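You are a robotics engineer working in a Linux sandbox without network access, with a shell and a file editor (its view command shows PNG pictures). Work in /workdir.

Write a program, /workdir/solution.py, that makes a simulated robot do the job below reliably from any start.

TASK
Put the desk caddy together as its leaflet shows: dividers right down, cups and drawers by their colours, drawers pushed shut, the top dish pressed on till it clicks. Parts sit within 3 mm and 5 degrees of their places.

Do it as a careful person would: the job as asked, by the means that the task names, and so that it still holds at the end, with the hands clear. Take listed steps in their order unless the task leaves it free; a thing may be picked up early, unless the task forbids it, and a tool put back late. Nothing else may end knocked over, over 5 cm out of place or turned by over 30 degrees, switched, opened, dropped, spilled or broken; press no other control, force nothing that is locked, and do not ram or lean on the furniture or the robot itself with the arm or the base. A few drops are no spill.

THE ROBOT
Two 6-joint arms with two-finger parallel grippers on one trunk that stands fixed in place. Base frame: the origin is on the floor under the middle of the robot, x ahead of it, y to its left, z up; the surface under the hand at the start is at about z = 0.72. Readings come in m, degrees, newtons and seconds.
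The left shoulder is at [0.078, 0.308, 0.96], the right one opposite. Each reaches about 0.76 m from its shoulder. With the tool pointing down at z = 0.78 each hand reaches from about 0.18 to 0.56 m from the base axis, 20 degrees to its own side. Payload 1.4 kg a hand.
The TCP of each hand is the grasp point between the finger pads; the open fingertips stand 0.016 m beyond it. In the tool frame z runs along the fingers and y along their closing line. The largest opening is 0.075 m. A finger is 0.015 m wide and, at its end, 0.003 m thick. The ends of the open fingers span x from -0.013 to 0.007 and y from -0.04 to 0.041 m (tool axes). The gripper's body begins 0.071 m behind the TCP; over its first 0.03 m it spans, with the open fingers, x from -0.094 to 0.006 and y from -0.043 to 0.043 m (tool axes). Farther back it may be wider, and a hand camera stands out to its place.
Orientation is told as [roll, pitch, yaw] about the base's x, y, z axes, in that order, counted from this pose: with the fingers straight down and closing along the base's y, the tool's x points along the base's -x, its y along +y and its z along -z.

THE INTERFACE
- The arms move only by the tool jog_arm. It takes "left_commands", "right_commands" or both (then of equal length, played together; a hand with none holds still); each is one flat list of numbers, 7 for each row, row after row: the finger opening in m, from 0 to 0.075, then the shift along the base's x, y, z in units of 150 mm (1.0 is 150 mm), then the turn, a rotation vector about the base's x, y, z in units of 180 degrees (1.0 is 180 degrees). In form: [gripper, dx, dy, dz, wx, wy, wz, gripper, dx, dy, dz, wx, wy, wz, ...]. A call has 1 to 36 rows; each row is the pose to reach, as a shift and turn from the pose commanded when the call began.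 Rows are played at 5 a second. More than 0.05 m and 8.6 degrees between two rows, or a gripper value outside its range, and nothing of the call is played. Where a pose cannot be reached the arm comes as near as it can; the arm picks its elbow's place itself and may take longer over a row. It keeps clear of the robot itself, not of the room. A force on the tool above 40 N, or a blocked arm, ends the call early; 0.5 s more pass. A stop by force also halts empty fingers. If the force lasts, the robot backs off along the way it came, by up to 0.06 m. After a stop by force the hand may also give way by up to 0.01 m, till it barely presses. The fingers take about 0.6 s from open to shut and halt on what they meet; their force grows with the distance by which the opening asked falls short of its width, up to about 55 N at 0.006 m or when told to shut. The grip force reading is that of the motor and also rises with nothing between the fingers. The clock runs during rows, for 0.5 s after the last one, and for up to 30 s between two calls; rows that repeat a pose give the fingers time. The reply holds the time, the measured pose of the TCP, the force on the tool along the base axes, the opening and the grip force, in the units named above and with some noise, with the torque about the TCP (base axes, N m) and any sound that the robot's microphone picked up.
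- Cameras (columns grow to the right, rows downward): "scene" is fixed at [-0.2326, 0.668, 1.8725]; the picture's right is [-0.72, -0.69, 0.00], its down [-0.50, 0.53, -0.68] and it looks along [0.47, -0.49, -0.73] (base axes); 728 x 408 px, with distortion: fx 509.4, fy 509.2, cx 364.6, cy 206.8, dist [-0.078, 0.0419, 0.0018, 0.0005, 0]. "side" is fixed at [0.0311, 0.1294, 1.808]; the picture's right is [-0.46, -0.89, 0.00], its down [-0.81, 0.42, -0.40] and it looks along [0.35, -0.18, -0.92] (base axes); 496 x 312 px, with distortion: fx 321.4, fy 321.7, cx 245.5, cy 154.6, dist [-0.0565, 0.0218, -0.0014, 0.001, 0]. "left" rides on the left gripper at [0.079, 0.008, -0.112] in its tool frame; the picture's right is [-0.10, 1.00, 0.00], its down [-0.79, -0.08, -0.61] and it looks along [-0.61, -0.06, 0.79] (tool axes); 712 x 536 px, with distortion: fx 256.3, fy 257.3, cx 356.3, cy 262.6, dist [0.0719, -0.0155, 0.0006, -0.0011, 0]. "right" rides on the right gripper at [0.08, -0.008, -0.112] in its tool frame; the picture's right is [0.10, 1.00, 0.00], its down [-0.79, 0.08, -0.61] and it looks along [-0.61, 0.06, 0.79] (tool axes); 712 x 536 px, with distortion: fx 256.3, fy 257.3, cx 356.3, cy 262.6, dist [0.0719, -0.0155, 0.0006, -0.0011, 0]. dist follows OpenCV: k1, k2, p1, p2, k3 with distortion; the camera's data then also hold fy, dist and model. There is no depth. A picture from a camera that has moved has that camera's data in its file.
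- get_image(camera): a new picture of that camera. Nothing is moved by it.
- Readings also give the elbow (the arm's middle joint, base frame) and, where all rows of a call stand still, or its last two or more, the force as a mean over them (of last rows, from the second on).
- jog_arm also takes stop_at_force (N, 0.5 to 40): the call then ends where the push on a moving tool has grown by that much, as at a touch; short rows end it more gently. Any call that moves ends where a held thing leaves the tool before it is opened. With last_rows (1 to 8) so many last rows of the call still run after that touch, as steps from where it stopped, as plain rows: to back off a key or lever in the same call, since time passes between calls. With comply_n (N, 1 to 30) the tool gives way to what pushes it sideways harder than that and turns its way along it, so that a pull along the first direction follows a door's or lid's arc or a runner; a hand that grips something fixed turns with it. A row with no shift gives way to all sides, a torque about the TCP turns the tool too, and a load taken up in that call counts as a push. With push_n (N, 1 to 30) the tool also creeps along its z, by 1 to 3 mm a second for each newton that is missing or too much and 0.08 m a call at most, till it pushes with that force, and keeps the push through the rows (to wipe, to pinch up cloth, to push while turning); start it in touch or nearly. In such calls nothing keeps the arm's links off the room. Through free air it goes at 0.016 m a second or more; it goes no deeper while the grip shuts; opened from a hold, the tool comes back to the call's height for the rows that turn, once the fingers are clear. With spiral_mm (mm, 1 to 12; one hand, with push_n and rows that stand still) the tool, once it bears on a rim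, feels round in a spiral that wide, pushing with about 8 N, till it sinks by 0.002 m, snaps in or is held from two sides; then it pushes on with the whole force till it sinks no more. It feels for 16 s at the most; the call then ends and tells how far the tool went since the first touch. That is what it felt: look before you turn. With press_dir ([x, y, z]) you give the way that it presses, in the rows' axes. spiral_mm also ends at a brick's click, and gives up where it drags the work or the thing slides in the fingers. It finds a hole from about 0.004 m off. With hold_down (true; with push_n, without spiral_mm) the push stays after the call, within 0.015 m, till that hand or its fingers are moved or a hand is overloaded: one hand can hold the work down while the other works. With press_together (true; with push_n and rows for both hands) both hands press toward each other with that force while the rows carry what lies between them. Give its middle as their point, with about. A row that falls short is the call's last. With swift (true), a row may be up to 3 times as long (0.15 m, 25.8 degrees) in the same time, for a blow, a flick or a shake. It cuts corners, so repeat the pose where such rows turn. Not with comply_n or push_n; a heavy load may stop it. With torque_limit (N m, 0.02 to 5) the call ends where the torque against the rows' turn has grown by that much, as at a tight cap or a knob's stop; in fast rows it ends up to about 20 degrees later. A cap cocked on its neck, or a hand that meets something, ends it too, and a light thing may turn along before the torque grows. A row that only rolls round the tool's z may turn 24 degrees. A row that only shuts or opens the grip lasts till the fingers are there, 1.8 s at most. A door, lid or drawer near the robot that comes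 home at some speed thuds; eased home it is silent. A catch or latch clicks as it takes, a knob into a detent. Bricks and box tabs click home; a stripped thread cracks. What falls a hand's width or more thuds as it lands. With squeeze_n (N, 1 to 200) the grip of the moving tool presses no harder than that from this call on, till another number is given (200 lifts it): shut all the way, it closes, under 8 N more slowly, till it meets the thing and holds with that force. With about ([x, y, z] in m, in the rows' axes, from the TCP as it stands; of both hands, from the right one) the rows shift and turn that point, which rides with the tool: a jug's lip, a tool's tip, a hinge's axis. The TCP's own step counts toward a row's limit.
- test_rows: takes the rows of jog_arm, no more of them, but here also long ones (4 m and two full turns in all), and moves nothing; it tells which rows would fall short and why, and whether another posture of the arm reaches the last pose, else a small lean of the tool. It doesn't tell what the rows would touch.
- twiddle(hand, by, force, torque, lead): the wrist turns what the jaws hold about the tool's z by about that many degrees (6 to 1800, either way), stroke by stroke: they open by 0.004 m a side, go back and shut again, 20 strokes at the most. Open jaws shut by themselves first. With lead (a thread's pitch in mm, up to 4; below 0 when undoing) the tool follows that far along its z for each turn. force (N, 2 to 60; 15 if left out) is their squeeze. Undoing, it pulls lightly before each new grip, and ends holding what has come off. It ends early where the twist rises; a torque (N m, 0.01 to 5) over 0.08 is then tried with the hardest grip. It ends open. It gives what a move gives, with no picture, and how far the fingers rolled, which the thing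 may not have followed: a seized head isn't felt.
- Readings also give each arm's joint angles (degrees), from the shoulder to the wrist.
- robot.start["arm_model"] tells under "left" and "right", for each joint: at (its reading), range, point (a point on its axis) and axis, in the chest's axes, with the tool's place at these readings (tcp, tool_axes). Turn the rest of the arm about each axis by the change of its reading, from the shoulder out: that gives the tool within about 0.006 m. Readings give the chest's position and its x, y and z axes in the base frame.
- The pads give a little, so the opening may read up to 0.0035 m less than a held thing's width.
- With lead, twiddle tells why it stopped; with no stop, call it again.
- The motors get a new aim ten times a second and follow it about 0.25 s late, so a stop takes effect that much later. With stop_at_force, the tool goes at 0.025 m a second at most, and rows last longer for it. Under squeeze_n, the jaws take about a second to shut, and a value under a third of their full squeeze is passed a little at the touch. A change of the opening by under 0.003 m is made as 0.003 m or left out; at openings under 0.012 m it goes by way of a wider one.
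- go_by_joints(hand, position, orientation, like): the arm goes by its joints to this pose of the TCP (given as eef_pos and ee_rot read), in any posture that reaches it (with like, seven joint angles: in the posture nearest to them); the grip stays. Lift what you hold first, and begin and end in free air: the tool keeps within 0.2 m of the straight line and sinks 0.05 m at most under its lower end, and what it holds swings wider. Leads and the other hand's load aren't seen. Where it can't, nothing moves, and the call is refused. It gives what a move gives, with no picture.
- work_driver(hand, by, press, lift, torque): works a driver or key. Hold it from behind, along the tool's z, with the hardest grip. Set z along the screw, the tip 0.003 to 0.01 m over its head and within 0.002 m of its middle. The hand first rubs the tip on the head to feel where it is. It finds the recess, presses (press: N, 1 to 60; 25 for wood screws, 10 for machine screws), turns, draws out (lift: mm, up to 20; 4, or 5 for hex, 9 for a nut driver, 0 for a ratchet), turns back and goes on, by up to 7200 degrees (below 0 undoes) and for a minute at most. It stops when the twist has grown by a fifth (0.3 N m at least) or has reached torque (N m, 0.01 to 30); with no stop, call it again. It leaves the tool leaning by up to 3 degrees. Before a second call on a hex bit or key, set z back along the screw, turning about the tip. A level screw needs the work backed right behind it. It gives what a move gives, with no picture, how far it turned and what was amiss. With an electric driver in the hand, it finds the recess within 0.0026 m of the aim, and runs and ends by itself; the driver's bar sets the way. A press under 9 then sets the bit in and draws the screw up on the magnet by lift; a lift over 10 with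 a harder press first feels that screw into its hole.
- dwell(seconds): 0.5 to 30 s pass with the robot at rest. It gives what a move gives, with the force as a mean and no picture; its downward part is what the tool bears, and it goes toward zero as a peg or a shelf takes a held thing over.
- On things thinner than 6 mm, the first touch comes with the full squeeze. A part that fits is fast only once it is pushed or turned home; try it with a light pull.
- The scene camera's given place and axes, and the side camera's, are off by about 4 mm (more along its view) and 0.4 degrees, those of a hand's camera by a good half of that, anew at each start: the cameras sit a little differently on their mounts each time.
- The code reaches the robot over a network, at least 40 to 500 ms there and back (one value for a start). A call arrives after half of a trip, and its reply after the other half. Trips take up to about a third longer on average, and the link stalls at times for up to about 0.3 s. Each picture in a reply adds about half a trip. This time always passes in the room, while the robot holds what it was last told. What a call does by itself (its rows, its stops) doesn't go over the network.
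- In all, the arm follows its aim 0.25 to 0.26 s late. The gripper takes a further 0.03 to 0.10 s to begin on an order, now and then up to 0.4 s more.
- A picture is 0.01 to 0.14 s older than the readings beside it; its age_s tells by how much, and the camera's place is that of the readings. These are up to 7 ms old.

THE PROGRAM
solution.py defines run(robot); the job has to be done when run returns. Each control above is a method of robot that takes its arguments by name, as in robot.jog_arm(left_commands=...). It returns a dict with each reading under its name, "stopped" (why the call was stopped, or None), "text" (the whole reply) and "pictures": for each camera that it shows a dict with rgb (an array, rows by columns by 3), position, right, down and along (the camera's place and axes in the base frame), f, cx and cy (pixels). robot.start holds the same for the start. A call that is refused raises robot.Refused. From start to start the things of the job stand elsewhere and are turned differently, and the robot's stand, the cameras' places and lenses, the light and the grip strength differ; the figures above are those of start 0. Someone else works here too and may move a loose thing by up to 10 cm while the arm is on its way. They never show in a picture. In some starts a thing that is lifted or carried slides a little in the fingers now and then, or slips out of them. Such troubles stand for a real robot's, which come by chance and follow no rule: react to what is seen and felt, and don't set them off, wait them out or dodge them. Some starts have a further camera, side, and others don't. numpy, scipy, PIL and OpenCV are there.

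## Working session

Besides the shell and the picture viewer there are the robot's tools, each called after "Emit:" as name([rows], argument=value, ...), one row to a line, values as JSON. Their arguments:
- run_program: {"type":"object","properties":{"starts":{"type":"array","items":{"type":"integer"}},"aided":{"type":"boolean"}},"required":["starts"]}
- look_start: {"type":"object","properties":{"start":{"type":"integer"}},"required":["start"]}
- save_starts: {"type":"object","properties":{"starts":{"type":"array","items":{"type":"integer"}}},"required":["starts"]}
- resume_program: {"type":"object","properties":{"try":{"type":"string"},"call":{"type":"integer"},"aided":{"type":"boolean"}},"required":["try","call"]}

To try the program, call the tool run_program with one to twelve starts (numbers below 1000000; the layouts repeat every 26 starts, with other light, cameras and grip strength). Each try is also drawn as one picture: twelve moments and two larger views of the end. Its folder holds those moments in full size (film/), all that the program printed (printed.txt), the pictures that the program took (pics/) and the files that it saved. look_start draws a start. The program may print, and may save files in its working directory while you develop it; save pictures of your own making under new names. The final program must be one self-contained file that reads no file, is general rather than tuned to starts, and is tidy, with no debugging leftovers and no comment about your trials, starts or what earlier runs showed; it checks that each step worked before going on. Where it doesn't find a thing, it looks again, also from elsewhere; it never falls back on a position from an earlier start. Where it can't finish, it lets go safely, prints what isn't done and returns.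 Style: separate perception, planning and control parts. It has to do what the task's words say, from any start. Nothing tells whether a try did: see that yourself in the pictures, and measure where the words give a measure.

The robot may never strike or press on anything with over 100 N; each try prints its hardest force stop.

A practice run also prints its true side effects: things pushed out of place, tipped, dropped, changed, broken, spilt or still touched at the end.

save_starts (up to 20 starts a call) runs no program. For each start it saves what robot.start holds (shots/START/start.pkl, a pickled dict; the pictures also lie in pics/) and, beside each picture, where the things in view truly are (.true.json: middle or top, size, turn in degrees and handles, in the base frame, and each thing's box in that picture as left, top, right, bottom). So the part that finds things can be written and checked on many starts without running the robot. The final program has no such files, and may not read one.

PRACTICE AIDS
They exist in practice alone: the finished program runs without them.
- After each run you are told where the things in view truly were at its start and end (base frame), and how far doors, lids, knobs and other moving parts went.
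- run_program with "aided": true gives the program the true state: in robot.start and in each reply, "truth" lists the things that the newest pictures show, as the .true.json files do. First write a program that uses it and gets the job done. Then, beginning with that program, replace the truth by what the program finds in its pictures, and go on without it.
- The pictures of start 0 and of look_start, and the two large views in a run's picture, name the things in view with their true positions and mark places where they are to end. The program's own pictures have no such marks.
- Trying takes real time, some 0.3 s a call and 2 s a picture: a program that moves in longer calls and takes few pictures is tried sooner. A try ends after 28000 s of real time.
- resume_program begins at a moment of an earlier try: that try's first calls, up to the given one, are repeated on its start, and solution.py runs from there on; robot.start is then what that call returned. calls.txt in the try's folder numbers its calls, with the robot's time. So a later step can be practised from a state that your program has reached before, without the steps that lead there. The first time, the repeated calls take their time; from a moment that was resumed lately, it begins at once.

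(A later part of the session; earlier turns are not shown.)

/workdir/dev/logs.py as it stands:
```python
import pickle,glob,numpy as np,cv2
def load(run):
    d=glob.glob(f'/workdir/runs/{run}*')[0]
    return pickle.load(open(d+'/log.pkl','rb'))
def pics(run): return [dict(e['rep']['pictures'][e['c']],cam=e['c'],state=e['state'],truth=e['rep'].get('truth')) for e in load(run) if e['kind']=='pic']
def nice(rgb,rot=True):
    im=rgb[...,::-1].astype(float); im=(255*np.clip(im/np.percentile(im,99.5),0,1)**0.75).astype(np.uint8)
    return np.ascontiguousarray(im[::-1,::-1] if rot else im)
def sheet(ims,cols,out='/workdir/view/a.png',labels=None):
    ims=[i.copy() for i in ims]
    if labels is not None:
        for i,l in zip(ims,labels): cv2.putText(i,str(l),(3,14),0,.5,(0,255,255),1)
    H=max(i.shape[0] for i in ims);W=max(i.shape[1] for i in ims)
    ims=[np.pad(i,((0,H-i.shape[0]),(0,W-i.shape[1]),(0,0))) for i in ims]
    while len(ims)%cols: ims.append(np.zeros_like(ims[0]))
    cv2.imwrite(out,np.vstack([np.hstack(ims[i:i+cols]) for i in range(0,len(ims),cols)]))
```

```bash
cd /workdir; cat src/4_control.py; cat dev/hooks.py dev/build.py dev/off.py
```

```text
# ======================================================================== arm control

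UPPER_ARM, FOREARM, WRIST_LINK = 264.0, (245.0, 0.0, 60.0), 74.0
FOREARM_LENGTH, FOREARM_BEND = norm(FOREARM), np.arctan2(FOREARM[2], FOREARM[0])
TOOL = np.array([44.0, 0.0, 166.2])
JOINT_LIMITS = np.radians([[-140, -88, -76, -88, -88, -118], [140, 118, 85, 88, 88, 118]])
SLIDING_LAG = np.radians([0.17, 0.70, 0.35, 0.25, 0.25, 0.13])
STICKING_LAG = np.radians([0.50, 1.05, 0.80, 0.60, 0.50, 0.40])
STIFFNESS = np.array([80.0, 80.0, 80.0, 10.0, 10.0, 10.0]) * 1000
FULLY_OPEN = 75.0


class Setback(Exception):
    """A step went otherwise than planned."""


def spin(axis, angle):
    return Rotation.from_rotvec(np.eye(3)[axis] * angle).as_matrix()


class Arm:
    """One arm. Its poses are true ones: the readings, corrected by the calibration and the last picture."""

    def __init__(self, robot, side):
        self.robot, self.side = robot, side
        self.sign = 1 if side == 'left' else -1
        self.shoulder = np.array([60.0, 300.0 * self.sign, 960.0])
        self.offsets, self.sag, self.local = np.zeros(6), np.zeros(6), np.eye(4)
        self.fingers = [Thing('hand', Shape([finger_corners(s)], False), COLOURS['black'], self) for s in (-1, 1)]
        self.palm = Thing('hand', Shape([box(-97, 12, -66, 66, -170, -58)], False), COLOURS['black'], self)
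        self.aim = self._read(robot.start)
        self.mount = self.told_mount = inv(self.aim) @ camera_pose(robot.start['pictures'][side])
        self.asked_opening, self.heard = min(self.opening, FULLY_OPEN), ''

    # ---- kinematics

    def forward(self, q):
        swing = spin(2, q[0])
        link = swing @ spin(1, q[1] + q[2] + q[3])
        axes = link @ spin(2, q[4]) @ spin(0, q[5]) @ spin(1, np.pi / 2)
        reach = [20, 0, 0] + spin(1, q[1]) @ [0, 0, UPPER_ARM] + spin(1, q[1] + q[2]) @ FOREARM
        return frame(axes, self.shoulder + swing @ reach + link @ [WRIST_LINK, 0, 0] + axes @ TOOL)

    def inverse(self, pose):
        """The joint angles for a pose; for one that is too far away the elbow bends backward, past its limit."""
        wrist = pose[:3, 3] - pose[:3, :3] @ TOOL - self.shoulder
        swing = np.arctan2(wrist[1], wrist[0])
        axes = spin(2, -swing) @ pose[:3, :3] @ spin(1, -np.pi / 2)
        pitch = np.arctan2(-axes[2, 0], axes[0, 0])
        out, up = norm(wrist[:2]) - 20 - WRIST_LINK * np.cos(pitch), wrist[2] + WRIST_LINK * np.sin(pitch)
        cosine = (out ** 2 + up ** 2 - UPPER_ARM ** 2 - FOREARM_LENGTH ** 2) / (2 * UPPER_ARM * FOREARM_LENGTH)
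        bend = np.arccos(max(cosine, -1)) if cosine <= 1 else 1 - cosine
        upper = np.arctan2(out, up) - np.arctan2(FOREARM_LENGTH * np.sin(bend),
                                                 UPPER_ARM + FOREARM_LENGTH * np.cos(bend))
        elbow = bend - np.pi / 2 + FOREARM_BEND
        return np.array([swing, upper, elbow, pitch - upper - elbow, np.arcsin(np.clip(axes[1, 0], -1, 1)),
                         np.arctan2(-axes[1, 2], axes[1, 1])])

    @property
    def pose(self):
        key = (self.joints + self.offsets).tobytes()
        if key != self._known[0]:
            self._known = key, self.forward(self.joints + self.offsets)
        return self._known[1] @ self.local

    _known = (None, None)

    @property
    def camera(self):
        return self.pose @ self.mount

    def joints_for(self, pose):
        return self.inverse(pose @ inv(self.local)) - self.offsets

    def ease(self, pose):
        """How many degrees a pose leaves to the nearest joint limit; below zero if the arm cannot take it."""
        q = self.joints_for(pose)
        spare = np.minimum(q - JOINT_LIMITS[0], JOINT_LIMITS[1] - q) - np.radians([0, 0, 6, 0, 0, 0])
        spare[2] = min(spare[2], spare[2] + self.offsets[2])
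        for tool in (pose, self.forward(q)):
            x, _, z = (tool @ self.mount)[:3, 3]
            spare = np.r_[spare, np.radians(max(x - 194, z - 950))]
        return np.degrees(spare.min())

    def yielding(self, pose, force):
        """The joint shifts that make the soft arm exert a force (N) at the TCP."""
        q = self.joints_for(pose)
        levers = np.array([self.forward(q + 1e-4 * e)[:3, 3] - self.forward(q)[:3, 3] for e in np.eye(6)]) / 1e-4
        return levers @ force / STIFFNESS

    # ---- calls to the robot

    def _read(self, reply):
        told = at(*np.array(reply[self.side + '_eef_pos']) * 1000, *reply[self.side + '_ee_rot']) @ FINGERS_DOWN
        self.joints, self.opening = self.inverse(told), reply[self.side + '_opening'] * 1000
        for finger, side in zip(self.fingers, (-1, 1)):
            finger.local = at(y=side * self.opening / 2)
        return told

    def picture(self):
        picture = self.robot.get_image(camera=self.side)['pictures'][self.side]
        self.joints = self.inverse(camera_pose(picture) @ inv(self.told_mount))
        return picture

    def _play(self, joint_rows, **options):
        """Sends rows of joint aims, cut so that none is too long."""
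        poses, last = [], self.aim
        for q in joint_rows:
            poses += line(last, self.forward(q), 48, 8.3)
            last = poses[-1]
        for first in range(0, len(poses), 36):
            rows = []
            for pose in poses[first:first + 36]:
                turn = Rotation.from_matrix(pose[:3, :3] @ self.aim[:3, :3].T).as_rotvec()
                rows += [self.asked_opening / 1000, *(pose - self.aim)[:3, 3] / 150, *turn / np.pi]
            reply = self.robot.jog_arm(**{self.side + '_commands': [float(v) for v in rows]}, **options)
            self.aim, told = pose, self._read(reply)
            self.heard += reply['text']
            dev_reply(self, reply)  #dev
            if reply['stopped'] or 'as far as the arm can' in reply['text']:
                self.aim = told
                raise Setback(f"the {self.side} arm stopped: {reply['stopped'] or 'out of reach'}")

    def jump(self, pose):
        """Goes to a pose high over the desk by the robot's own joint move, which also sets the aim anew."""
        self.local = np.eye(4)
        aim = self.forward(self.joints_for(pose))
        angles = Rotation.from_matrix((aim @ FINGERS_DOWN)[:3, :3]).as_euler('xyz', degrees=True)
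        self._read(self.robot.go_by_joints(hand=self.side, position=(aim[:3, 3] / 1000).tolist(),
                                           orientation=angles.tolist()))
        self.aim = aim

    # ---- motions

    def _lead(self, joint_rows):
        """Runs the aims ahead of a path by as much as the joints' friction holds them back."""
        lead, last, rows = np.zeros(6), self.joints, []
        for q in joint_rows:
            lead = np.clip(lead + 3 * (q - last), -SLIDING_LAG, SLIDING_LAG)
            rows.append(q + lead + self.sag)
            last = q
        return rows

    def go(self, *poses, pace=25.0):
        """Moves through free air by way of some poses; the pace is in mm a row."""
        rows, last = [], self.joints
        for pose in poses:
            if self.ease(pose) < -5:
                raise Setback(f'the {self.side} arm cannot reach a pose')
            q = self.joints_for(pose)
            distance, angle = apart(self.forward(last), self.forward(q))
            count = int(max(distance / pace, angle / pace * 4, 1)) + 1
            rows += list(np.linspace(last, q, count + 1)[1:])
            last = q
        self._play(self._lead(rows + rows[-1:]))

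    def glide(self, *poses, pace=3.0, shake=0.0, start=None):
        """Moves slowly along straight lines; a slight shake keeps the joints and parts from sticking."""
        path, last = [], self.pose if start is None else start
        for pose in poses:
            path += line(last, pose, pace, pace / 2)
            last = pose
        rows = [self.joints_for(p) for p in path + path[-1:]]
        led = np.array(self._lead(rows))
        if shake:
            swing = np.outer((-1) ** np.arange(len(rows)), STICKING_LAG * [1, 1, -1, 1, 1, 1]) * shake
            led[:-1] = ((led + rows + self.sag) / 2 + swing)[:-1]
        self._play(led)

    def quiver(self, pose, strength, push=0.0, rows=8):
        """Shakes the aim about a pose less and less, so that friction does not hold the arm off it."""
        q = self.joints_for(pose)
        swing = strength * STICKING_LAG * np.where(q >= self.joints, 1, -1)
        self._play([q + self.sag + push + swing * (1 - i / rows) * (-1) ** i for i in range(rows + 1)])

    def settle(self, pose, tolerance=0.6, probe=((0, 0, 0),), strength=1.4):
        """Brings some points of the tool frame to within a tolerance of where a pose puts them."""
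        for _ in range(5):
            if norm(apply(self.pose, probe) - apply(pose, probe), axis=1).max() < tolerance:
                return
            self.quiver(pose, strength)
            self.sag = np.clip(self.sag + 0.5 * (self.joints_for(pose) - self.joints), -0.008, 0.008)

    def press(self, pose, force, shake=0.0):
        """Builds up a force against something that the tool touches at a pose, and keeps it."""
        push, q = self.yielding(pose, force), self.joints_for(pose)
        count = 2 + int(norm(force) / 3)
        self._play(self._lead([q + push * (i + 1) / count for i in range(count)]))
        if shake:
            self.quiver(pose, shake, push)

    def relax(self):
        """Brings the aim back to where the tool is."""
        self._play(np.linspace(self.inverse(self.aim), self.joints + self.sag, 4)[1:])

    def grip(self, opening, squeeze=None):
        self.asked_opening = float(np.clip(opening, 0, FULLY_OPEN))
        self._play([self.inverse(self.aim)] * (7 if squeeze else 4), **({'squeeze_n': squeeze} if squeeze else {}))



# ---------------------------------------------------------------- development hooks
import pickle, time, traceback, copy
np.set_printoptions(precision=1, suppress=True, linewidth=220)
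DEV = dict(truth={}, calls=0, t=0, log=open('dev.txt', 'w'), looks=[], job=None)
TN = {'caddy body': 'body', 'caddy dividers tray': 'dividers tray', 'caddy drawers tray': 'drawers tray', 'blue pen cup': 'blue cup', 'pink clip cup': 'pink cup', 'red caddy drawer': 'red drawer', 'yellow caddy drawer': 'yellow drawer', 'green caddy drawer': 'green drawer', 'caddy top dish': 'top dish'}
class DevRobot:
    def __init__(s, r): s.r = r; s.start = r.start; s.Refused = r.Refused
    def __getattr__(s, n):
        def call(**k):
            DEV['calls'] += 1; rep = getattr(s.r, n)(**k); DEV['t'] = rep.get('t', DEV['t'])
            if rep.get('truth'):
                got = {}
                for t in rep['truth']: got.setdefault(TN.get(t['name'], t['name']), []).append(t)
                DEV['truth'].update(got)
            if n == 'get_image': rep['pictures'][k['camera']]['call'] = DEV['calls']; DEV['pic_' + k['camera']] = {a: b for a, b in rep['pictures'][k['camera']].items() if a != 'rgb'}
            return rep
        return call
def dev_say(*a):
    print(f"[{DEV['calls']} {DEV['t']:.0f}s]", *[f'{v:.1f}' if isinstance(v, float) else v for v in a], file=DEV['log'], flush=True)
def dev_pose(M): return np.r_[M[:3, 3], Rotation.from_matrix(M[:3, :3]).as_euler('xyz', degrees=True)]
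def dev_reply(arm, r):
    ex = [l for l in r['text'].split('\n') if l.strip() and not l.startswith(('left_', 'right_', 'chest', 't:', 'left joints', 'right joints', 'truth'))]
    if ex or r['stopped']: dev_say('   REPLY', r['stopped'], [e[:200] for e in ex], r[arm.side + '_ft_force'], arm.opening)
def dev_truth(job, part):
    b = DEV['truth'].get('body'); ts = DEV['truth'].get('sloped cross divider' if 'cross' in part.name else part.name)
    if not b or not ts: return ''
    B = at(*np.array(b[0]['centre'][:2]) * 1e3, DESK, yaw=b[0]['yaw']); S = inv(B @ job.kit.seats[part.name])
    d, t = min(((apply(S, np.array(t['centre']) * 1e3) - part.shape.middle, t) for t in ts), key=lambda p: norm(p[0]))
    return f"true {d} yaw {t['yaw'] - b[0]['yaw']:.0f} tilt {t.get('tilt')}"
def dev_state():
    job = DEV['job']; k = job.kit; things = [k.body, k.dividers_tray, k.drawers_tray] + k.parts
    return dict(things={t.name: (getattr(t.parent, 'name', None) or getattr(t.parent, 'side', None), t.local) for t in things},
                arms={s: {f: copy.copy(getattr(a, f)) for f in ('joints', 'offsets', 'mount', 'told_mount', 'local', 'opening', 'aim', 'sag', 'asked_opening')} for s, a in job.arms.items()}, known=[t.name for t in job.scene.known], home=job.home)
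def dev_name(n): return getattr(n, 'name', None) or n.side
def dev_before(views, groups, doubts):
    DEV['before'] = dict(state=dev_state(), groups=[[t.name for t in g] for g in groups], doubts={dev_name(n): d for n, d in doubts.items()})
def dev_fit(kind, views, fit, part=None):
    job = DEV['job']; DEV['looks'].append(dict(kind=kind, call=DEV['calls'], pics={v.owner.side: DEV['pic_' + v.owner.side] for v in views}, after=dev_state(), before=DEV.pop('before', None), support={t.name: s for t, s in fit.support.items()}))
    msg = ' '.join(f'{t.name[:7]}={s:.2f}/{fit.amount[t]:.0f}' for t, s in fit.support.items() if kind == 'sight' and t.parent is None or kind != 'sight' and (t is part or t.parent is None))
    if part is not None:
        was = DEV['looks'][-1]['before']['state']['things']; msg += f" moved {dev_pose(inv(was[part.name][1]) @ part.local)} body {dev_pose(inv(was['body'][1]) @ job.body.local)[[0, 1, 5]]}"
        if part.parent not in job.trays.values(): msg += f' | {dev_pose(inv(job.seat(part)) @ part.pose)} {dev_truth(job, part)}'
    dev_say(' ', kind, msg)
def run(robot):
    t0 = time.process_time()
    try:
        DEV['job'] = job = Assembler(DevRobot(robot)); job.assemble()
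    except Exception:
        dev_say('CRASH', traceback.format_exc()); print('CRASH', traceback.format_exc()[-600:])
    dev_say('END cpu', time.process_time() - t0); pickle.dump(DEV['looks'], open('looks.pkl', 'wb'))
import glob,sys
s=''.join(open(f).read() for f in sorted(glob.glob('/workdir/src/[1-9]_*.py')))
if 'final' in sys.argv: s=''.join(l for l in s.splitlines(True) if not l.rstrip().endswith('#dev'))
else: s+=open('/workdir/dev/hooks.py').read()
compile(s,'solution.py','exec'); open('/workdir/solution.py','w').write(s); print(len(s.splitlines()),'lines')
"""offline helpers"""
import sys,glob,pickle,time; sys.path.insert(0,'/workdir/dev')
import logs
for f in sorted(glob.glob('/workdir/src/[1-9]_*.py')): exec(compile(open(f).read(),f,'exec'))
np.set_printoptions(precision=2,suppress=True,linewidth=200)
TN={'caddy body':'body','caddy dividers tray':'dividers tray','caddy drawers tray':'drawers tray','blue pen cup':'blue cup','pink clip cup':'pink cup','red caddy drawer':'red drawer','yellow caddy drawer':'yellow drawer','green caddy drawer':'green drawer','caddy top dish':'top dish'}
def tpose(t):
    M=at(t['centre'][0]*1e3,t['centre'][1]*1e3,t['foot_top_z'][0]*1e3,yaw=t['yaw'])
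    return M@at(0,7) if 'caddy drawer' in t['name'] and 'tray' not in t['name'] else M
def truths(log):
    out={}
    for e in log:
        for t in e['rep'].get('truth') or []:
            if 'yaw' in t and 'foot_top_z' in t: out[TN.get(t['name'],t['name'])]=tpose(t)
    return out
def draw(view,rgb,things,s=2,crop=None):
    im=rgb[...,::-1].astype(float); im=(255*np.clip(im/np.percentile(im,99.5),0,1)**0.75).astype(np.uint8)
    im=cv2.resize(im,None,fx=s,fy=s,interpolation=cv2.INTER_CUBIC)
    for t in things:
        o=Outline(view,[t],4)
        if not len(o): continue
        pl,st=o.find_steps(np.zeros(len(o)),3,3); _,_,lk=attract(pl,st,np.zeros(len(o)),1.)
        for u,l,w in zip(np.round((o.pixels+.5)*s-.5).astype(int),lk,o.worth): im[u[1]:u[1]+1+(s>1),u[0]:u[0]+1+(s>1)]=(0,255,0) if l>.4 else (0,0,255) if w>.45 else (255,0,255)
    return np.ascontiguousarray(im[::-1,::-1])
class Own:
    def __init__(s,p):
        st=p['state']; h=p['cam']; s.base=at(*np.array(st[h+'_eef_pos'])*1e3,*st[h+'_ee_rot'])@FINGERS_DOWN; s.mount=inv(s.base)@camera_pose(p); s.local=np.eye(4)
        s.hands=[Thing('hand',Shape([finger_corners(k)],False),COLOURS['black'],s,at(y=k*37.5)) for k in(-1,1)]+[Thing('hand',Shape([box(-97,10,-68,68,-110,-58)],False),COLOURS['black'],s)]
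    pose=property(lambda s:s.base@s.local); camera=property(lambda s:s.pose@s.mount)
```

```bash
cd /workdir; cat src/5_job.py
```

```text
# ======================================================================== planning

CARRY_HEIGHT = 118.0
WORK_PLACE = (508.0, -90.0)
POSTS = {'left': tool_pose(-125, -125, 195, heading=42, tilt=35),
         'right': tool_pose(52, -168, 160, heading=156, tilt=38)}
FINGERTIP = np.array([-2.0, 0.0, 16.0])


@dataclass
class Handling:
    """How a kind of part is held and put in.

    grasps: tool poses in the part's axes, the best first. way: the part's poses in the axes of its seat,
    from just outside to where it is let go."""
    side: str
    width: float
    spare: float
    squeeze: float
    grasps: list
    way: list
    leans: tuple = (0,)


def handling_of(part):
    top = part.shape.high[2]
    if 'long' in part.name:
        rim = 50 + (top - 54) * 0.72
        return Handling('right', 3, 22, 50, [tool_pose(0, 0, top - 7, 180, tilt) for tilt in (18, 25, 32)],
                        [at(5, 0, rim + 11), at(-0.8, 0, rim + 5, pitch=0.5), at(-1.2, 0, rim - 5, pitch=0.5),
                         at(-1, 0, rim - 17), at(-0.5, 0, 20), at(z=8), at()], tuple(range(0, 21, 2)))
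    if 'cross' in part.name:
        return Handling('right', 3, 22, 50, [tool_pose(0, -7, 54, 90, tilt) for tilt in (18, 21)],
                        [at(0, -3, 83), at(0, -3, 72), at(0, -2, 62), at(0, 0.5, 57), at(0, 1, 46), at(0, 0.8, 33),
                         at(0, 0.3, 21), at(z=10), at()])
    if 'cup' in part.name:
        rim = 74 if 'blue' in part.name else 55
        return Handling('right', 54, 21, 15, [tool_pose(0, 0, top - 1, 90, tilt) for tilt in (14, 19, 24, 30)],
                        [at(z=rim + 10), at(z=rim - 3), at(z=rim - 14), at(z=rim - 28), at(z=12), at()])
    if 'drawer' in part.name:
        return Handling('left', 53, 22, 22, [tool_pose(0, -42, 22, 90, tilt) for tilt in (30, 26, 22, 34)],
                        [at(0, y, 0.5) for y in (-124, -110, -98, -82, -66)])
    return Handling('left', 53, 22, 18, [tool_pose(0, 0, 26, 90, tilt) for tilt in (16, 21, 26, 31)],
                    [at(z=16), at(z=4), at(z=1)])


def comfortable(arm, pose):
    """The pose, drawn toward the shoulder and tilted outward as far as the arm needs."""
    outward = unit(np.r_[pose[:2, 3] - arm.shoulder[:2], 0])
    for _ in range(30):
        if arm.ease(pose) > 4:
            break
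        if (pose @ arm.mount)[0, 3] < 200:
            pose = at(x=3) @ pose
        else:
            turn = Rotation.from_rotvec(np.cross(outward, [0, 0, 1]) * np.radians(1.0)).as_matrix()
            pose = frame(turn @ pose[:3, :3], pose[:3, 3] - 2 * outward)
    return pose


def raised(arm, pose, height):
    """A pose that the arm can take over this one, with the TCP at least so high over the desk."""
    return comfortable(arm, at(z=max(0, DESK + height - pose[2, 3])) @ pose)


def choose_grasp(arm, part, handling, seat):
    """The grasp, and the lean given to the part, that the arm can best take at the part and at its seat."""
    def cost(option):
        (rank, grasp), lean = option
        taken = part.pose @ at(roll=lean) @ grasp
        ease = min(arm.ease(taken), arm.ease(at(z=15) @ taken) + 4,
                   *(arm.ease(seat @ place @ grasp) for place in (handling.way[0], handling.way[-1])))
        return rank + 0.5 * lean + 0.4 * max(0, 14 - ease) + 4 * max(0, 3 - ease)
    (_, grasp), lean = min(itertools.product(enumerate(handling.grasps), handling.leans), key=cost)
    return grasp, lean


def clearance(points, tray):
    """The least distance on the desk from some points to a tray."""
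    beyond = np.abs(apply(inv(tray.pose), points)[:, :2]) - tray.shape.high[:2]
    return beyond.max(1).min()


def awkwardness(pose, trays):
    """How ill a place of the body suits both arms and leaves room in front of the drawers' slots."""
    outline = [(x, y, 0) for x in (-120, 120) for y in (-60, 0, 60)] + [(x, -185, 0) for x in (-138, -42)]
    room = min(clearance(apply(pose, outline), tray) for tray in trays)
    return (((pose[0, 3] - WORK_PLACE[0]) / 12) ** 2 + ((yaw_of(pose) - WORK_PLACE[1]) / 8) ** 2
            + ((pose[1, 3] + 40) / 70) ** 2 + (max(0, 22 - room) / 8) ** 2)


def choose_work_place(pose, trays):
    def cost(place):
        distance, angle = apart(pose, place)
        return awkwardness(place, trays) + (distance / 50) ** 2 + (angle / 30) ** 2
    places = [at(x, pose[1, 3] + dy, DESK, yaw=yaw)
              for x in range(500, 525, 3) for dy in range(-100, 101, 5) for yaw in range(-102, -77, 2)]
    return min(places, key=cost)


# ======================================================================== the job


class Assembler:
    def __init__(self, robot):
        self.kit = Kit()
        self.arms = {side: Arm(robot, side) for side in ('right', 'left')}
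        self.scene = Scene(self.kit, list(self.arms.values()))
        self.body = self.kit.body
        self.trays = {'right': self.kit.dividers_tray, 'left': self.kit.drawers_tray}
        self.home = None

    def other(self, arm):
        return self.arms['left' if arm.side == 'right' else 'right']

    def seat(self, part):
        return self.body.pose @ self.kit.seats[part.name]

    # ---- getting about

    def travel(self, arm, pose, height=150.0, pace=28.0):
        """Rises, crosses over and comes down to a pose."""
        rise = raised(arm, arm.pose, height)
        arm.local = np.eye(4)
        arm.go(rise, raised(arm, pose, height), pose, pace=pace)

    def park(self, arm):
        if arm.pose[2, 3] < DESK + 190:
            arm.go(raised(arm, arm.pose, 200))
        arm.jump(tool_pose(320, 330 * arm.sign, 1000, tilt=8))

    def post(self, arm):
        """Sets a hand where its camera watches the other hand's work."""
        pose = comfortable(arm, self.body.pose @ POSTS[arm.side])
        if apart(arm.pose, pose)[0] > 20:
            self.travel(arm, pose)

    # ---- the survey

    def find_base(self, arm, base):
        """Finds the body or a tray, from further places if need be."""
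        y = -30 if base is self.body else 280 * arm.sign
        heading = -20 * arm.sign * (base is self.body)
        for dx, dy in ((0, 0), (-50, 0), (0, 90), (0, -90), (60, 0)):
            pose = tool_pose(425 + dx, y + dy - 4 * heading, 970, heading, 12)
            self.travel(arm, comfortable(arm, pose))
            if self.scene.discover(arm, base, 500 + dx, y + dy):
                return
        raise Setback(f'the {base.name} was not found')

    def survey(self):
        """Finds the body and the trays, and calibrates each arm from several views of them."""
        for arm in self.arms.values():
            self.park(arm)
        for arm in self.arms.values():
            s = -arm.sign
            for base, views in ((self.body, ((-20, -15, 180, 0, 22), (-40, -50, 180, 70, 20),
                                             (-110, -70, 180, 35, 40), (-10, 10, 200, -30, 25))),
                                (self.trays[arm.side], ((40, 20, 165, 0, 22), (-10, 20, 175, 60, 20),
                                                        (-10, -20, 175, -45, 20)))):
                self.find_base(arm, base)
                seen = self.scene.sight(arm, base)
                for dx, dy, z, heading, tilt in views:
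                    x, y = base.pose[:2, 3]
                    self.travel(arm, comfortable(arm, tool_pose(x + dx, y + dy * s, DESK + z, heading * s, tilt)))
                    seen += self.scene.sight(arm, base)
                if seen < 2:
                    raise Setback(f'the {base.name} could not be measured')
            self.park(arm)
        self.home = self.body.pose

    # ---- the body

    def shift_body(self, goal):
        """Slides the body over the desk by its tower."""
        arm = self.arms['left']
        grasps = [tool_pose(TOWER_X, 0, 96, 90, tilt) for tilt in (24, 30, 36, 42)]
        grasp = max(grasps, key=lambda g: min(16, arm.ease(at(z=30) @ self.body.pose @ g), arm.ease(goal @ g)))
        arm.grip(FULLY_OPEN)
        self.travel(arm, raised(arm, self.body.pose @ grasp, 150))
        if not self.scene.look([arm], self.body).saw(self.body):
            raise Setback('the body is not where it was')
        arm.glide(self.body.pose @ grasp, pace=8)
        arm.settle(self.body.pose @ grasp, 2.0, strength=1.0)
        arm.grip(0, 25)
        held = inv(arm.pose) @ self.body.pose
        arm.glide(goal @ grasp, pace=4)
        arm.relax()
        slid = arm.pose @ held
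        self.body.local = at(*slid[:2, 3], DESK, yaw=yaw_of(slid))
        arm.grip(FULLY_OPEN)
        arm.glide(raised(arm, arm.pose, 150), pace=10)
        self.scene.look([arm], self.body, base_doubt=flat_doubt(5, 3))

    # ---- the parts

    def pick(self, arm, part, handling):
        tray, top = self.trays[arm.side], part.shape.high[2]
        grasp, lean = choose_grasp(arm, part, handling, self.seat(part))
        dev_say('grasp', part.name, 'lean', lean, 'tilt', np.degrees(np.arccos(-grasp[2, 2])), 'ease', arm.ease(part.pose @ at(roll=lean) @ grasp))  #dev
        arm.grip(handling.width + handling.spare + 1.6 * lean)
        self.travel(arm, raised(arm, part.pose @ at(roll=lean) @ grasp, top + 55))
        for height in (top + 30, 0):
            fit = self.scene.look([arm], tray, part, flat_doubt(3, 2))
            if not fit.saw(part):
                raise Setback(f'the {part.name} is not where it was')
            taken = part.pose @ at(roll=lean) @ grasp
            arm.glide(raised(arm, taken, height) if height else taken, pace=6)
        arm.settle(taken, 1.5, strength=1.0)
        arm.grip(0, handling.squeeze)
        dev_say('gripped', arm.opening, untwist(inv(taken) @ arm.pose))  #dev
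        if abs(arm.opening - handling.width + 1) > 3:
            raise Setback(f'the fingers missed the {part.name}')
        part.parent, part.local = arm, inv(grasp)
        arm.glide(taken @ inv(grasp) @ at(z=25) @ grasp, pace=4)

    def measure_held(self, arm, part, shift, turn):
        fit = self.scene.look([arm, self.other(arm)], self.body, part, doubt(shift, turn))
        if not fit.saw(self.body) or not fit.saw(part, 0.35):
            raise Setback(f'the {part.name} or the body was not seen')

    def insert(self, arm, part, handling):
        def tool(place):
            return self.seat(part) @ place @ inv(part.local)

        start = handling.way[0]
        height = CARRY_HEIGHT + (arm.pose[2, 3] - part.pose[2, 3])
        self.travel(arm, comfortable(arm, tool(at(z=max(25, CARRY_HEIGHT - 10 - (self.kit.seats[part.name] @ start)[2, 3])) @ start)), height, pace=20)
        self.measure_held(arm, part, 4, 3)
        arm.glide(tool(start), pace=6)
        for _ in range(2):
            self.measure_held(arm, part, 1.5, 1)
            arm.settle(tool(start), 0.7, apply(part.local, part.shape.corners[:4]))
        last = tool(start)
        for place in handling.way[1:]:
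            arm.glide(tool(place), shake=0.6, start=last)
            last = tool(place)
            dev_say('  way', place[:3, 3], dev_pose(inv(place) @ inv(self.seat(part)) @ part.pose), dev_truth(self, part))  #dev
            lag = norm((inv(self.seat(part) @ place) @ part.pose)[:3, 3])
            if lag > 6:
                raise Setback(f'the {part.name} did not go in')
        if 'drawer' not in part.name:
            arm.press(last, np.array([0, 0, -6.0]), 0.6)
            dev_say('  pressed', dev_pose(inv(self.seat(part)) @ part.pose), dev_truth(self, part))  #dev
        arm.relax()
        part.put(part.pose, self.body)
        arm.grip(handling.width + 14)
        arm.glide(raised(arm, at(z=45) @ arm.pose, 0), pace=8)

    def with_fingertip(self, point, tilt):
        """The tool pose that sets the shut fingertips at a point of the body."""
        return self.body.pose @ tool_pose(*point, 90, tilt) @ at(*-FINGERTIP)

    def shut_drawer(self, arm, part):
        self.scene.look([arm, self.other(arm)], self.body, part, doubt((1, 4, 1), 1))
        x, y, z = apply(part.local, (0, -71, 14))
        arm.grip(0, 20)
        start = self.with_fingertip((x, y - 12, z), 45)
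        arm.go(at(z=35) @ start, start)
        arm.settle(start, 1.5)
        arm.glide(self.with_fingertip((x, -71 + 3, z), 45), pace=4, shake=0.4)
        dev_say('  pushed', dev_truth(self, part))  #dev
        arm.glide(self.with_fingertip((x, -71 - 25, z + 10), 45), pace=8)
        arm.go(self.with_fingertip((x, -120, 125), 30))
        part.local = self.kit.seats[part.name]

    def press_dish(self, arm, part):
        arm.grip(0, 20)
        tilt = max((10, 14, 18, 22), key=lambda t: min(12, arm.ease(self.with_fingertip((TOWER_X, 0, 125), t))))
        arm.go(self.with_fingertip((TOWER_X, 0, 125), tilt))
        touch = self.with_fingertip((TOWER_X, 0, 98), tilt)
        arm.glide(touch)
        arm.heard = ''
        for force in (12, 20, 28, 34):
            arm.press(touch, np.array([0, 0, -force]))
            dev_say('  press', force, dev_pose(inv(touch) @ arm.pose), dev_truth(self, part))  #dev
            if 'click' in arm.heard:
                break
        arm.relax()
        arm.glide(self.with_fingertip((TOWER_X, -20, 150), tilt + 8), pace=8)
        part.local = self.kit.seats[part.name]

    def is_seated(self, arm, part):
        fit = self.scene.look([arm, self.other(arm)], self.body, part, doubt(2, 2), flat_doubt(4, 2))
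        distance, angle = apart(part.pose, self.seat(part))
        dev_say('SEATED?', part.name, distance, angle, dev_truth(self, part))  #dev
        return fit.saw(part, 0.3) and distance < 2.2 and angle < 3.5

    def fit_part(self, part):
        handling = handling_of(part)
        arm = self.arms[handling.side]
        if apart(self.other(arm).pose, self.body.pose @ POSTS[self.other(arm).side])[0] > 40:
            self.park(arm)
        self.post(self.other(arm))
        self.pick(arm, part, handling)
        self.insert(arm, part, handling)
        if 'drawer' in part.name:
            self.shut_drawer(arm, part)
        if 'dish' in part.name:
            self.press_dish(arm, part)
        return self.is_seated(arm, part)

    def assemble(self):
        self.survey()
        trays = list(self.trays.values())
        dev_say('body', dev_pose(self.body.pose), awkwardness(self.body.pose, trays), dev_pose(choose_work_place(self.body.pose, trays)))  #dev
        if awkwardness(self.body.pose, trays) > 2.5:
            self.shift_body(choose_work_place(self.body.pose, trays))
        for part in self.kit.parts:
            try:
                self.fit_part(part)
            except Setback as setback:
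                print(setback)
                dev_say('FAILED', setback)  #dev
                break
        for arm in self.arms.values():
            self.park(arm)


def run(robot):
    Assembler(robot).assemble()
```

Emit:
run_program(starts=[1,5], aided=true)

```text
start 1: the program ran to its end; ended at 161 s after 81 calls; force stops 0; side effects: caddy long front is still touched; picture: runs/012_start1/film.png
truly, at the start (base frame, m): caddy body middle [0.514, -0.027, 0.77], turned -94.0 degrees; low long divider middle [0.573, -0.285, 0.751], turned -77.0 degrees; tall long divider middle [0.622, -0.274, 0.759], turned -77.0 degrees; sloped cross divider middle [0.475, -0.272, 0.762], turned -77.0 degrees; sloped cross divider middle [0.491, -0.34, 0.762], turned -77.0 degrees; blue pen cup middle [0.366, -0.286, 0.773], turned -77.0 degrees; pink clip cup middle [0.386, -0.374, 0.761], turned -77.0 degrees; red caddy drawer middle [0.384, 0.287, 0.737], turned -90.0 degrees; yellow caddy drawer middle [0.384, 0.201, 0.737], turned -90.0 degrees; green caddy drawer middle [0.539, 0.287, 0.737], turned -90.0 degrees; caddy top dish middle [0.542, 0.201, 0.735], turned -90.0 degrees; caddy drawers tray middle [0.46, 0.244, 0.725], turned -90.0 degrees; caddy dividers tray middle [0.495, -0.303, 0.729], turned -77.0 degrees; loose stack of plastic gloves middle [0.584, -0.548, 0.723], its own corners [[0.527, -0.481, 0.722], [0.524, -0.614, 0.723], [0.664, -0.604, 0.723], [0.644, -0.473, 0.722]], 100% lying open
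truly, at the end (base frame, m): caddy body middle [0.514, -0.027, 0.77], turned -94.0 degrees; low long divider middle [0.31, -0.325, 0.968], turned -179.0 degrees; tall long divider middle [0.622, -0.274, 0.759], turned -77.0 degrees; sloped cross divider middle [0.475, -0.272, 0.762], turned -77.0 degrees; sloped cross divider middle [0.491, -0.34, 0.762], turned -77.0 degrees; blue pen cup middle [0.366, -0.286, 0.773], turned -77.0 degrees; pink clip cup middle [0.386, -0.374, 0.761], turned -77.0 degrees; red caddy drawer middle [0.384, 0.287, 0.737], turned -90.0 degrees; yellow caddy drawer middle [0.384, 0.201, 0.737], turned -90.0 degrees; green caddy drawer middle [0.539, 0.287, 0.737], turned -90.0 degrees; caddy top dish middle [0.542, 0.201, 0.735], turned -90.0 degrees; caddy drawers tray middle [0.46, 0.244, 0.725], turned -90.0 degrees; caddy dividers tray middle [0.495, -0.303, 0.729], turned -77.0 degrees; packet of large gloves middle [0.611, 0.442, 0.723], its own corners [[0.498, 0.349, 0.721], [0.613, 0.355, 0.72], [0.613, 0.53, 0.72], [0.499, 0.534, 0.726]], 75% lying open; loose stack of plastic gloves middle [0.584, -0.548, 0.723], its own corners [[0.527, -0.481, 0.722], [0.524, -0.614, 0.723], [0.664, -0.604, 0.723], [0.644, -0.473, 0.722]], 100% lying open
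truly, parts that move: upper organiser drawer slides from 0 (shut) to 145 (open) mm: 0 at the start, 0 to 0 on the way, 0 at the end; lower organiser drawer slides from 0 (shut) to 145 (open) mm: 0 at the start, 0 to 0 on the way, 0 at the end
the low long divider did not go in

start 5: the program ran to its end; ended at 157 s after 80 calls; force stops 0; side effects: caddy long front is still touched; picture: runs/012_start5/film.png
truly, at the start (base frame, m): caddy body middle [0.513, -0.043, 0.77], turned -96.0 degrees; low long divider middle [0.584, -0.296, 0.751], turned -87.0 degrees; tall long divider middle [0.634, -0.293, 0.759], turned -87.0 degrees; sloped cross divider middle [0.49, -0.267, 0.762], turned -87.0 degrees; sloped cross divider middle [0.494, -0.336, 0.762], turned -87.0 degrees; blue pen cup middle [0.38, -0.263, 0.773], turned -87.0 degrees; pink clip cup middle [0.385, -0.353, 0.761], turned -87.0 degrees; red caddy drawer middle [0.394, 0.261, 0.737], turned -92.0 degrees; yellow caddy drawer middle [0.392, 0.175, 0.737], turned -92.0 degrees; green caddy drawer middle [0.549, 0.256, 0.737], turned -92.0 degrees; caddy top dish middle [0.55, 0.17, 0.735], turned -92.0 degrees; caddy drawers tray middle [0.469, 0.215, 0.725], turned -92.0 degrees; caddy dividers tray middle [0.504, -0.301, 0.729], turned -87.0 degrees
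truly, at the end (base frame, m): caddy body middle [0.516, -0.041, 0.77], turned -91.0 degrees; low long divider middle [0.326, -0.33, 0.977], turned -179.0 degrees; tall long divider middle [0.634, -0.293, 0.759], turned -87.0 degrees; sloped cross divider middle [0.49, -0.267, 0.762], turned -87.0 degrees; sloped cross divider middle [0.494, -0.336, 0.762], turned -87.0 degrees; blue pen cup middle [0.38, -0.263, 0.773], turned -87.0 degrees; pink clip cup middle [0.385, -0.353, 0.761], turned -87.0 degrees; red caddy drawer middle [0.394, 0.261, 0.737], turned -92.0 degrees; yellow caddy drawer middle [0.392, 0.175, 0.737], turned -92.0 degrees; green caddy drawer middle [0.549, 0.256, 0.737], turned -92.0 degrees; caddy top dish middle [0.55, 0.17, 0.735], turned -92.0 degrees; caddy drawers tray middle [0.469, 0.215, 0.725], turned -92.0 degrees; caddy dividers tray middle [0.504, -0.301, 0.729], turned -87.0 degrees; packet of large gloves middle [0.611, 0.442, 0.723], its own corners [[0.498, 0.349, 0.721], [0.613, 0.355, 0.72], [0.613, 0.53, 0.72], [0.499, 0.534, 0.726]], 75% lying open; loose stack of plastic gloves middle [0.584, -0.548, 0.723], its own corners [[0.527, -0.481, 0.722], [0.524, -0.614, 0.723], [0.664, -0.604, 0.723], [0.644, -0.473, 0.722]], 100% lying open
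truly, parts that move: upper organiser drawer slides from 0 (shut) to 145 (open) mm: 0 at the start, 0 to 0 on the way, 0 at the end; lower organiser drawer slides from 0 (shut) to 145 (open) mm: 0 at the start, 0 to 0 on the way, 0 at the end
the low long divider or the body was not seen
```

```bash
cd /workdir; cat runs/012_start1/dev.txt | cut -c1-260; echo; cat runs/012_start5/dev.txt | cut -c1-260; ls runs/012_start1 runs/012_start1/pics
```

```text
[5 6s]   sight body=0.79/350
[7 11s]   sight body=0.81/618
[9 16s]   sight body=0.91/512
[11 19s]   sight body=0.80/418
[13 23s]   sight body=0.88/460
[16 28s]   sight divider=0.57/180
[18 34s]   sight divider=0.47/193
[20 38s]   sight divider=0.49/185
[22 44s]   sight divider=0.49/217
[27 51s]   sight body=0.73/326
[29 56s]   sight body=0.77/671
[31 61s]   sight body=0.79/548
[33 64s]   sight body=0.64/464
[35 69s]   sight body=0.74/465
[38 74s]   sight drawers=0.58/189
[40 80s]   sight drawers=0.58/170
[42 85s]   sight drawers=0.58/212
[44 90s]   sight drawers=0.59/208
[46 94s] body [520.7 -30.1 720.    0.    0.  -94.6] 1.5 [509.  -35.1 720.    0.    0.  -90. ]
[48 99s] grasp low long divider lean 2 tilt 18.0 ease 15.1
[51 105s]   look divider=0.55/225 low lon=0.90/127 moved [ 0.1  0.   0.   0.  -0.  -0. ] body [0. 0. 0.]
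[53 108s]   look divider=0.40/196 low lon=0.91/229 moved [ 0.   0.2  0.   0.  -0.  -0.1] body [0. 0. 0.]
[58 119s] gripped 2.1 [ 1.   0.3  0.3 -0.  -0.   0. ]
[62 126s]   look body=0.77/602 low lon=0.49/207 moved [-0.7 -3.1 -5.3 10.5  0.1  0.2] body [-0.5 -0.3  0. ] | [ 5.5 -1.4 97.1 10.6  0.   0.5] true [ 7.9  0.5 90. ] yaw 0 tilt 2
[65 129s]   look body=0.73/515 low lon=0.49/216 moved [ 1.3 -0.1 -0.7 -1.2  0.8 -0.3] body [ 0.9  0.2 -0.1] | [  6.9 -10.5  57.4  -1.1   0.7  -0.2] true [ 8.2 -4.5 50. ] yaw -1 tilt 11
[72 142s]   look body=0.74/592 low lon=0.46/207 moved [-0.2 -0.2 -0.4  1.9  0.3 -0. ] body [ 0.  -0.7  0. ] | [ 8.5 -4.9 57.7  1.6  0.2 -0.2] true [ 9.9  0.6 51. ] yaw 0 tilt 10
[78 157s]   way [-0.8  0.  55. ] [ 11.1 -18.2  -6.4  -1.   -0.7  -0.4] true [ 12.7 -11.2  42. ] yaw -1 tilt 12
[78 157s] FAILED the low long divider did not go in
[81 161s] END cpu 23.8

[5 6s]   sight body=0.71/333
[7 11s]   sight body=0.73/632
[9 16s]   sight body=0.84/500
[11 19s]   sight body=0.71/426
[13 23s]   sight body=0.77/460
[16 27s]   sight divider=0.56/194
[18 34s]   sight divider=0.54/183
[20 38s]   sight divider=0.50/177
[22 44s]   sight divider=0.53/203
[27 51s]   sight body=0.70/320
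[29 56s]   sight body=0.73/665
[31 61s]   sight body=0.75/545
[33 64s]   sight body=0.61/467
[35 69s]   sight body=0.72/461
[38 74s]   sight drawers=0.57/185
[40 80s]   sight drawers=0.57/169
[42 85s]   sight drawers=0.54/213
[44 91s]   sight drawers=0.58/215
[46 94s] body [508.2 -38.4 720.    0.    0.  -96.1] 3.9 [509.  -38.4 720.    0.    0.  -90. ]
[49 101s]   look body=0.71/585
[56 112s]   look body=0.70/613
[58 117s] grasp low long divider lean 0 tilt 18.0 ease 18.8
[61 123s]   look divider=0.47/213 low lon=0.75/183 moved [-0.   0.  -0.  -0.  -0.  -0.1] body [ 0.  0. -0.]
[63 125s]   look divider=0.44/240 low lon=0.82/175 moved [ 0.2  0.1  0.   0.  -0.  -0. ] body [ 0.  0. -0.]
[70 142s] gripped 2.0 [-0.3  3.  -0.4 -0.   0.   0. ]
[74 149s]   look body=0.73/611 low lon=0.54/200 moved [-4.6 -3.8  1.2  5.1  0.6  0.1] body [ 1.2 -0.4  0. ] | [-1.  -3.  99.2  3.2  0.2 -0. ] true [ 3.8 -0.4 96. ] yaw 0 tilt 1
[77 151s]   look body=0.72/680 low lon=0.32/203 moved [ 0.9 -4.4  3.  -0.9 -0.9  0.1] body [-1.1  0.7 -0.1] | [ 9.4 -6.1 64.3 -0.1 -1.   0.1] true [ 8.8  2.6 57. ] yaw 0 tilt 4
[77 151s] FAILED the low long divider or the body was not seen
[80 156s] END cpu 24.7
runs/012_start1:
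calls.txt
dev.txt
film
film.png
looks.pkl
pics
printed.txt
solution.py

runs/012_start1/pics:
000_left.json
000_left.png
000_right.json
000_right.png
000_scene.json
000_scene.png
000_side.json
000_side.png
005_right.json
005_right.png
006_right.json
006_right.png
008_right.json
008_right.png
011_right.json
011_right.png
014_right.json
014_right.png
016_right.json
016_right.png
019_right.json
019_right.png
020_right.json
020_right.png
023_right.json
023_right.png
025_right.json
025_right.png
028_right.json
028_right.png
033_left.json
033_left.png
034_left.json
034_left.png
037_left.json
037_left.png
039_left.json
039_left.png
042_left.json
042_left.png
044_left.json
044_left.png
047_left.json
047_left.png
048_left.json
048_left.png
051_left.json
051_left.png
053_left.json
053_left.png
056_left.json
056_left.png
065_right.json
065_right.png
067_right.json
067_right.png
078_right.json
078_right.png
079_left.json
079_left.png
081_right.json
081_right.png
082_left.json
082_left.png
090_right.json
090_right.png
091_left.json
091_left.png
```

View /workdir/runs/012_start1/film.png

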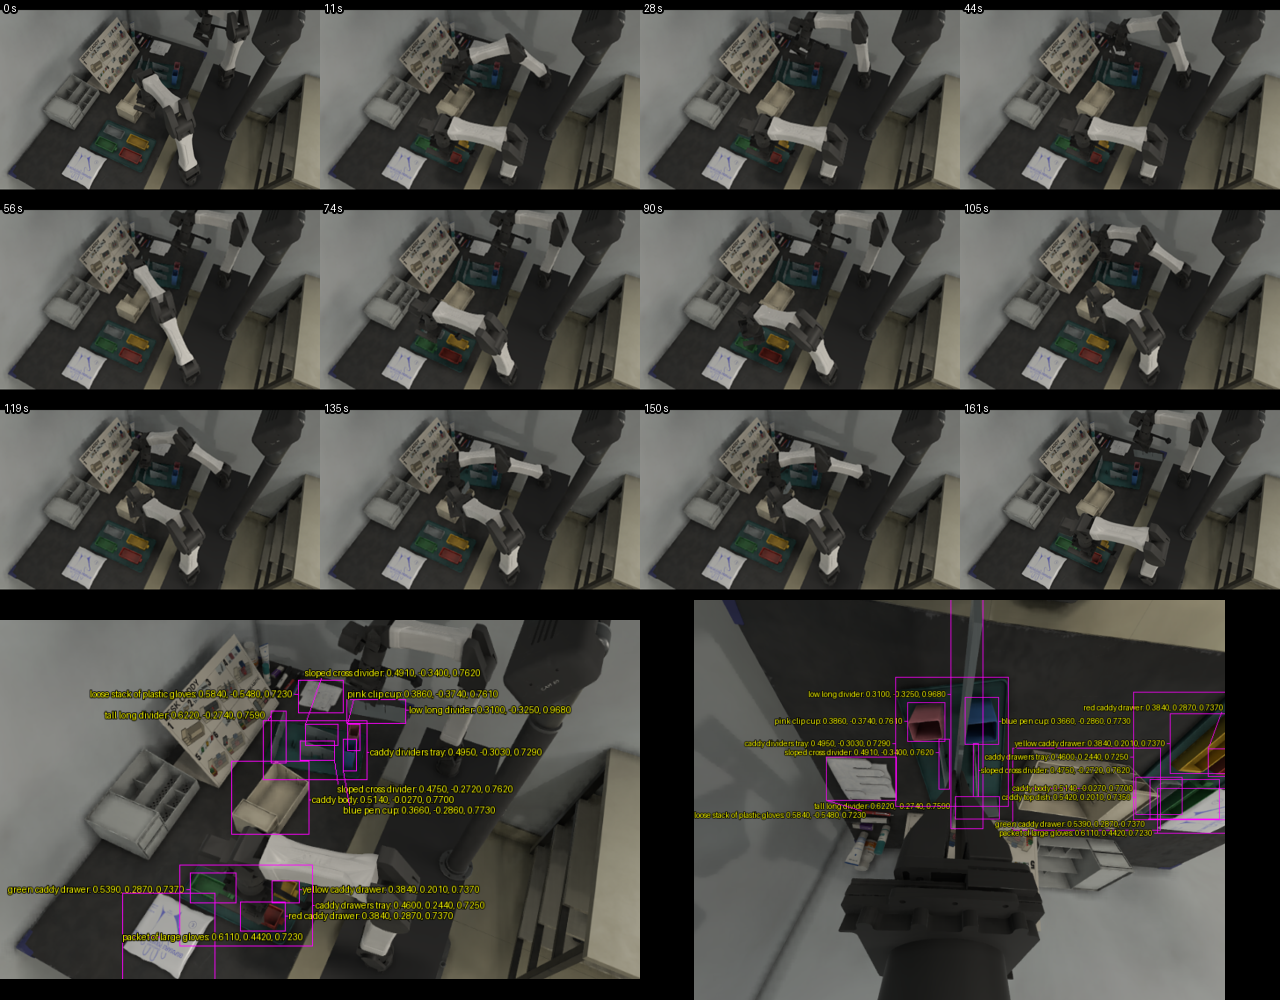

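```bash
cd /workdir; sed -n 1,12p runs/012_start1/calls.txt | cut -c1-150; sed -n 55,100p runs/012_start1/calls.txt | cut -c1-150; cat dev/logs.py; python3 -c "
import pickle
L=pickle.load(open('runs/012_start1/looks.pkl','rb'))
for l in L: print(l['kind'],l['call'],{k:v['call'] for k,v in l['pics'].items()})
print(L[-1]['pics'])
"; cat runs/012_start1/pics/091_left.json
```

```text
1 1.6 s go_by_joints
2 2.9 s go_by_joints
3 6.4 s jog_arm
4 6.5 s get_image
5 8.3 s get_image
6 11.3 s jog_arm
7 11.5 s get_image
8 15.6 s jog_arm
9 15.7 s get_image
10 19.0 s jog_arm
11 19.1 s get_image
12 23.3 s jog_arm
55 112.3 s jog_arm
56 114.7 s jog_arm
57 117.2 s jog_arm
58 119.4 s jog_arm
59 121.6 s jog_arm
60 126.2 s jog_arm
61 126.4 s get_image
62 126.7 s get_image
63 129.3 s jog_arm
64 129.4 s get_image
65 129.6 s get_image
66 132.5 s jog_arm
67 134.9 s jog_arm
68 137.4 s jog_arm
69 139.8 s jog_arm
70 142.2 s jog_arm
71 142.3 s get_image
72 142.5 s get_image
73 145.4 s jog_arm
74 147.8 s jog_arm
75 150.3 s jog_arm
76 152.7 s jog_arm
77 155.2 s jog_arm
78 156.6 s jog_arm
79 158.2 s jog_arm
80 159.7 s go_by_joints
81 160.9 s go_by_joints
import pickle,glob,numpy as np,cv2
def load(run):
    d=glob.glob(f'/workdir/runs/{run}*')[0]
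    return pickle.load(open(d+'/log.pkl','rb'))
def pics(run): return [dict(e['rep']['pictures'][e['c']],cam=e['c'],state=e['state'],truth=e['rep'].get('truth')) for e in load(run) if e['kind']=='pic']
def nice(rgb,rot=True):
    im=rgb[...,::-1].astype(float); im=(255*np.clip(im/np.percentile(im,99.5),0,1)**0.75).astype(np.uint8)
    return np.ascontiguousarray(im[::-1,::-1] if rot else im)
def sheet(ims,cols,out='/workdir/view/a.png',labels=None):
    ims=[i.copy() for i in ims]
    if labels is not None:
        for i,l in zip(ims,labels): cv2.putText(i,str(l),(3,14),0,.5,(0,255,255),1)
    H=max(i.shape[0] for i in ims);W=max(i.shape[1] for i in ims)
    ims=[np.pad(i,((0,H-i.shape[0]),(0,W-i.shape[1]),(0,0))) for i in ims]
    while len(ims)%cols: ims.append(np.zeros_like(ims[0]))
    cv2.imwrite(out,np.vstack([np.hstack(ims[i:i+cols]) for i in range(0,len(ims),cols)]))
sight 5 {'right': 5}
sight 7 {'right': 7}
sight 9 {'right': 9}
sight 11 {'right': 11}
sight 13 {'right': 13}
sight 16 {'right': 16}
sight 18 {'right': 18}
sight 20 {'right': 20}
sight 22 {'right': 22}
sight 27 {'left': 27}
sight 29 {'left': 29}
sight 31 {'left': 31}
sight 33 {'left': 33}
sight 35 {'left': 35}
sight 38 {'left': 38}
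sight 40 {'left': 40}
sight 42 {'left': 42}
sight 44 {'left': 44}
look 51 {'right': 51}
look 53 {'right': 53}
look 62 {'right': 61, 'left': 62}
look 65 {'right': 64, 'left': 65}
look 72 {'right': 71, 'left': 72}
{'right': {'position': array([ 0.5116, -0.1755,  0.9161]), 'right': array([-0.9856, -0.0061,  0.1686]), 'down': array([0.1372, 0.5527, 0.822 ]), 'along': array([-0.0983,  0.8333, -0.544 ]), 'f': 256.3, 'cx': 356.3, 'cy': 262.6, 'fy': 257.3, 'dist': array([ 0.0719, -0.0155,  0.0006, -0.0011,  0.    ]), 'model': 'radial', 'age_s': 0.043, 'call': 71}, 'left': {'position': array([0.3293, 0.2126, 0.9626]), 'right': array([0.85  , 0.5219, 0.072 ]), 'down': array([ 0.1068, -0.3047,  0.9465]), 'along': array([ 0.5159, -0.7968, -0.3147]), 'f': 256.3, 'cx': 356.3, 'cy': 262.6, 'fy': 257.3, 'dist': array([ 0.0719, -0.0155,  0.0006, -0.0011,  0.    ]), 'model': 'radial', 'age_s': 0.023, 'call': 72}}
{"position": [0.3293, 0.2126, 0.9626], "right": [0.85, 0.5219, 0.072], "down": [0.1068, -0.3047, 0.9465], "along": [0.5159, -0.7968, -0.3147], "f": 256.3, "cx": 356.3, "cy": 262.6, "fy": 257.3, "dist": [0.0719, -0.0155, 0.0006, -0.0011, 0], "model": "radial", "age_s": 0.023}
```

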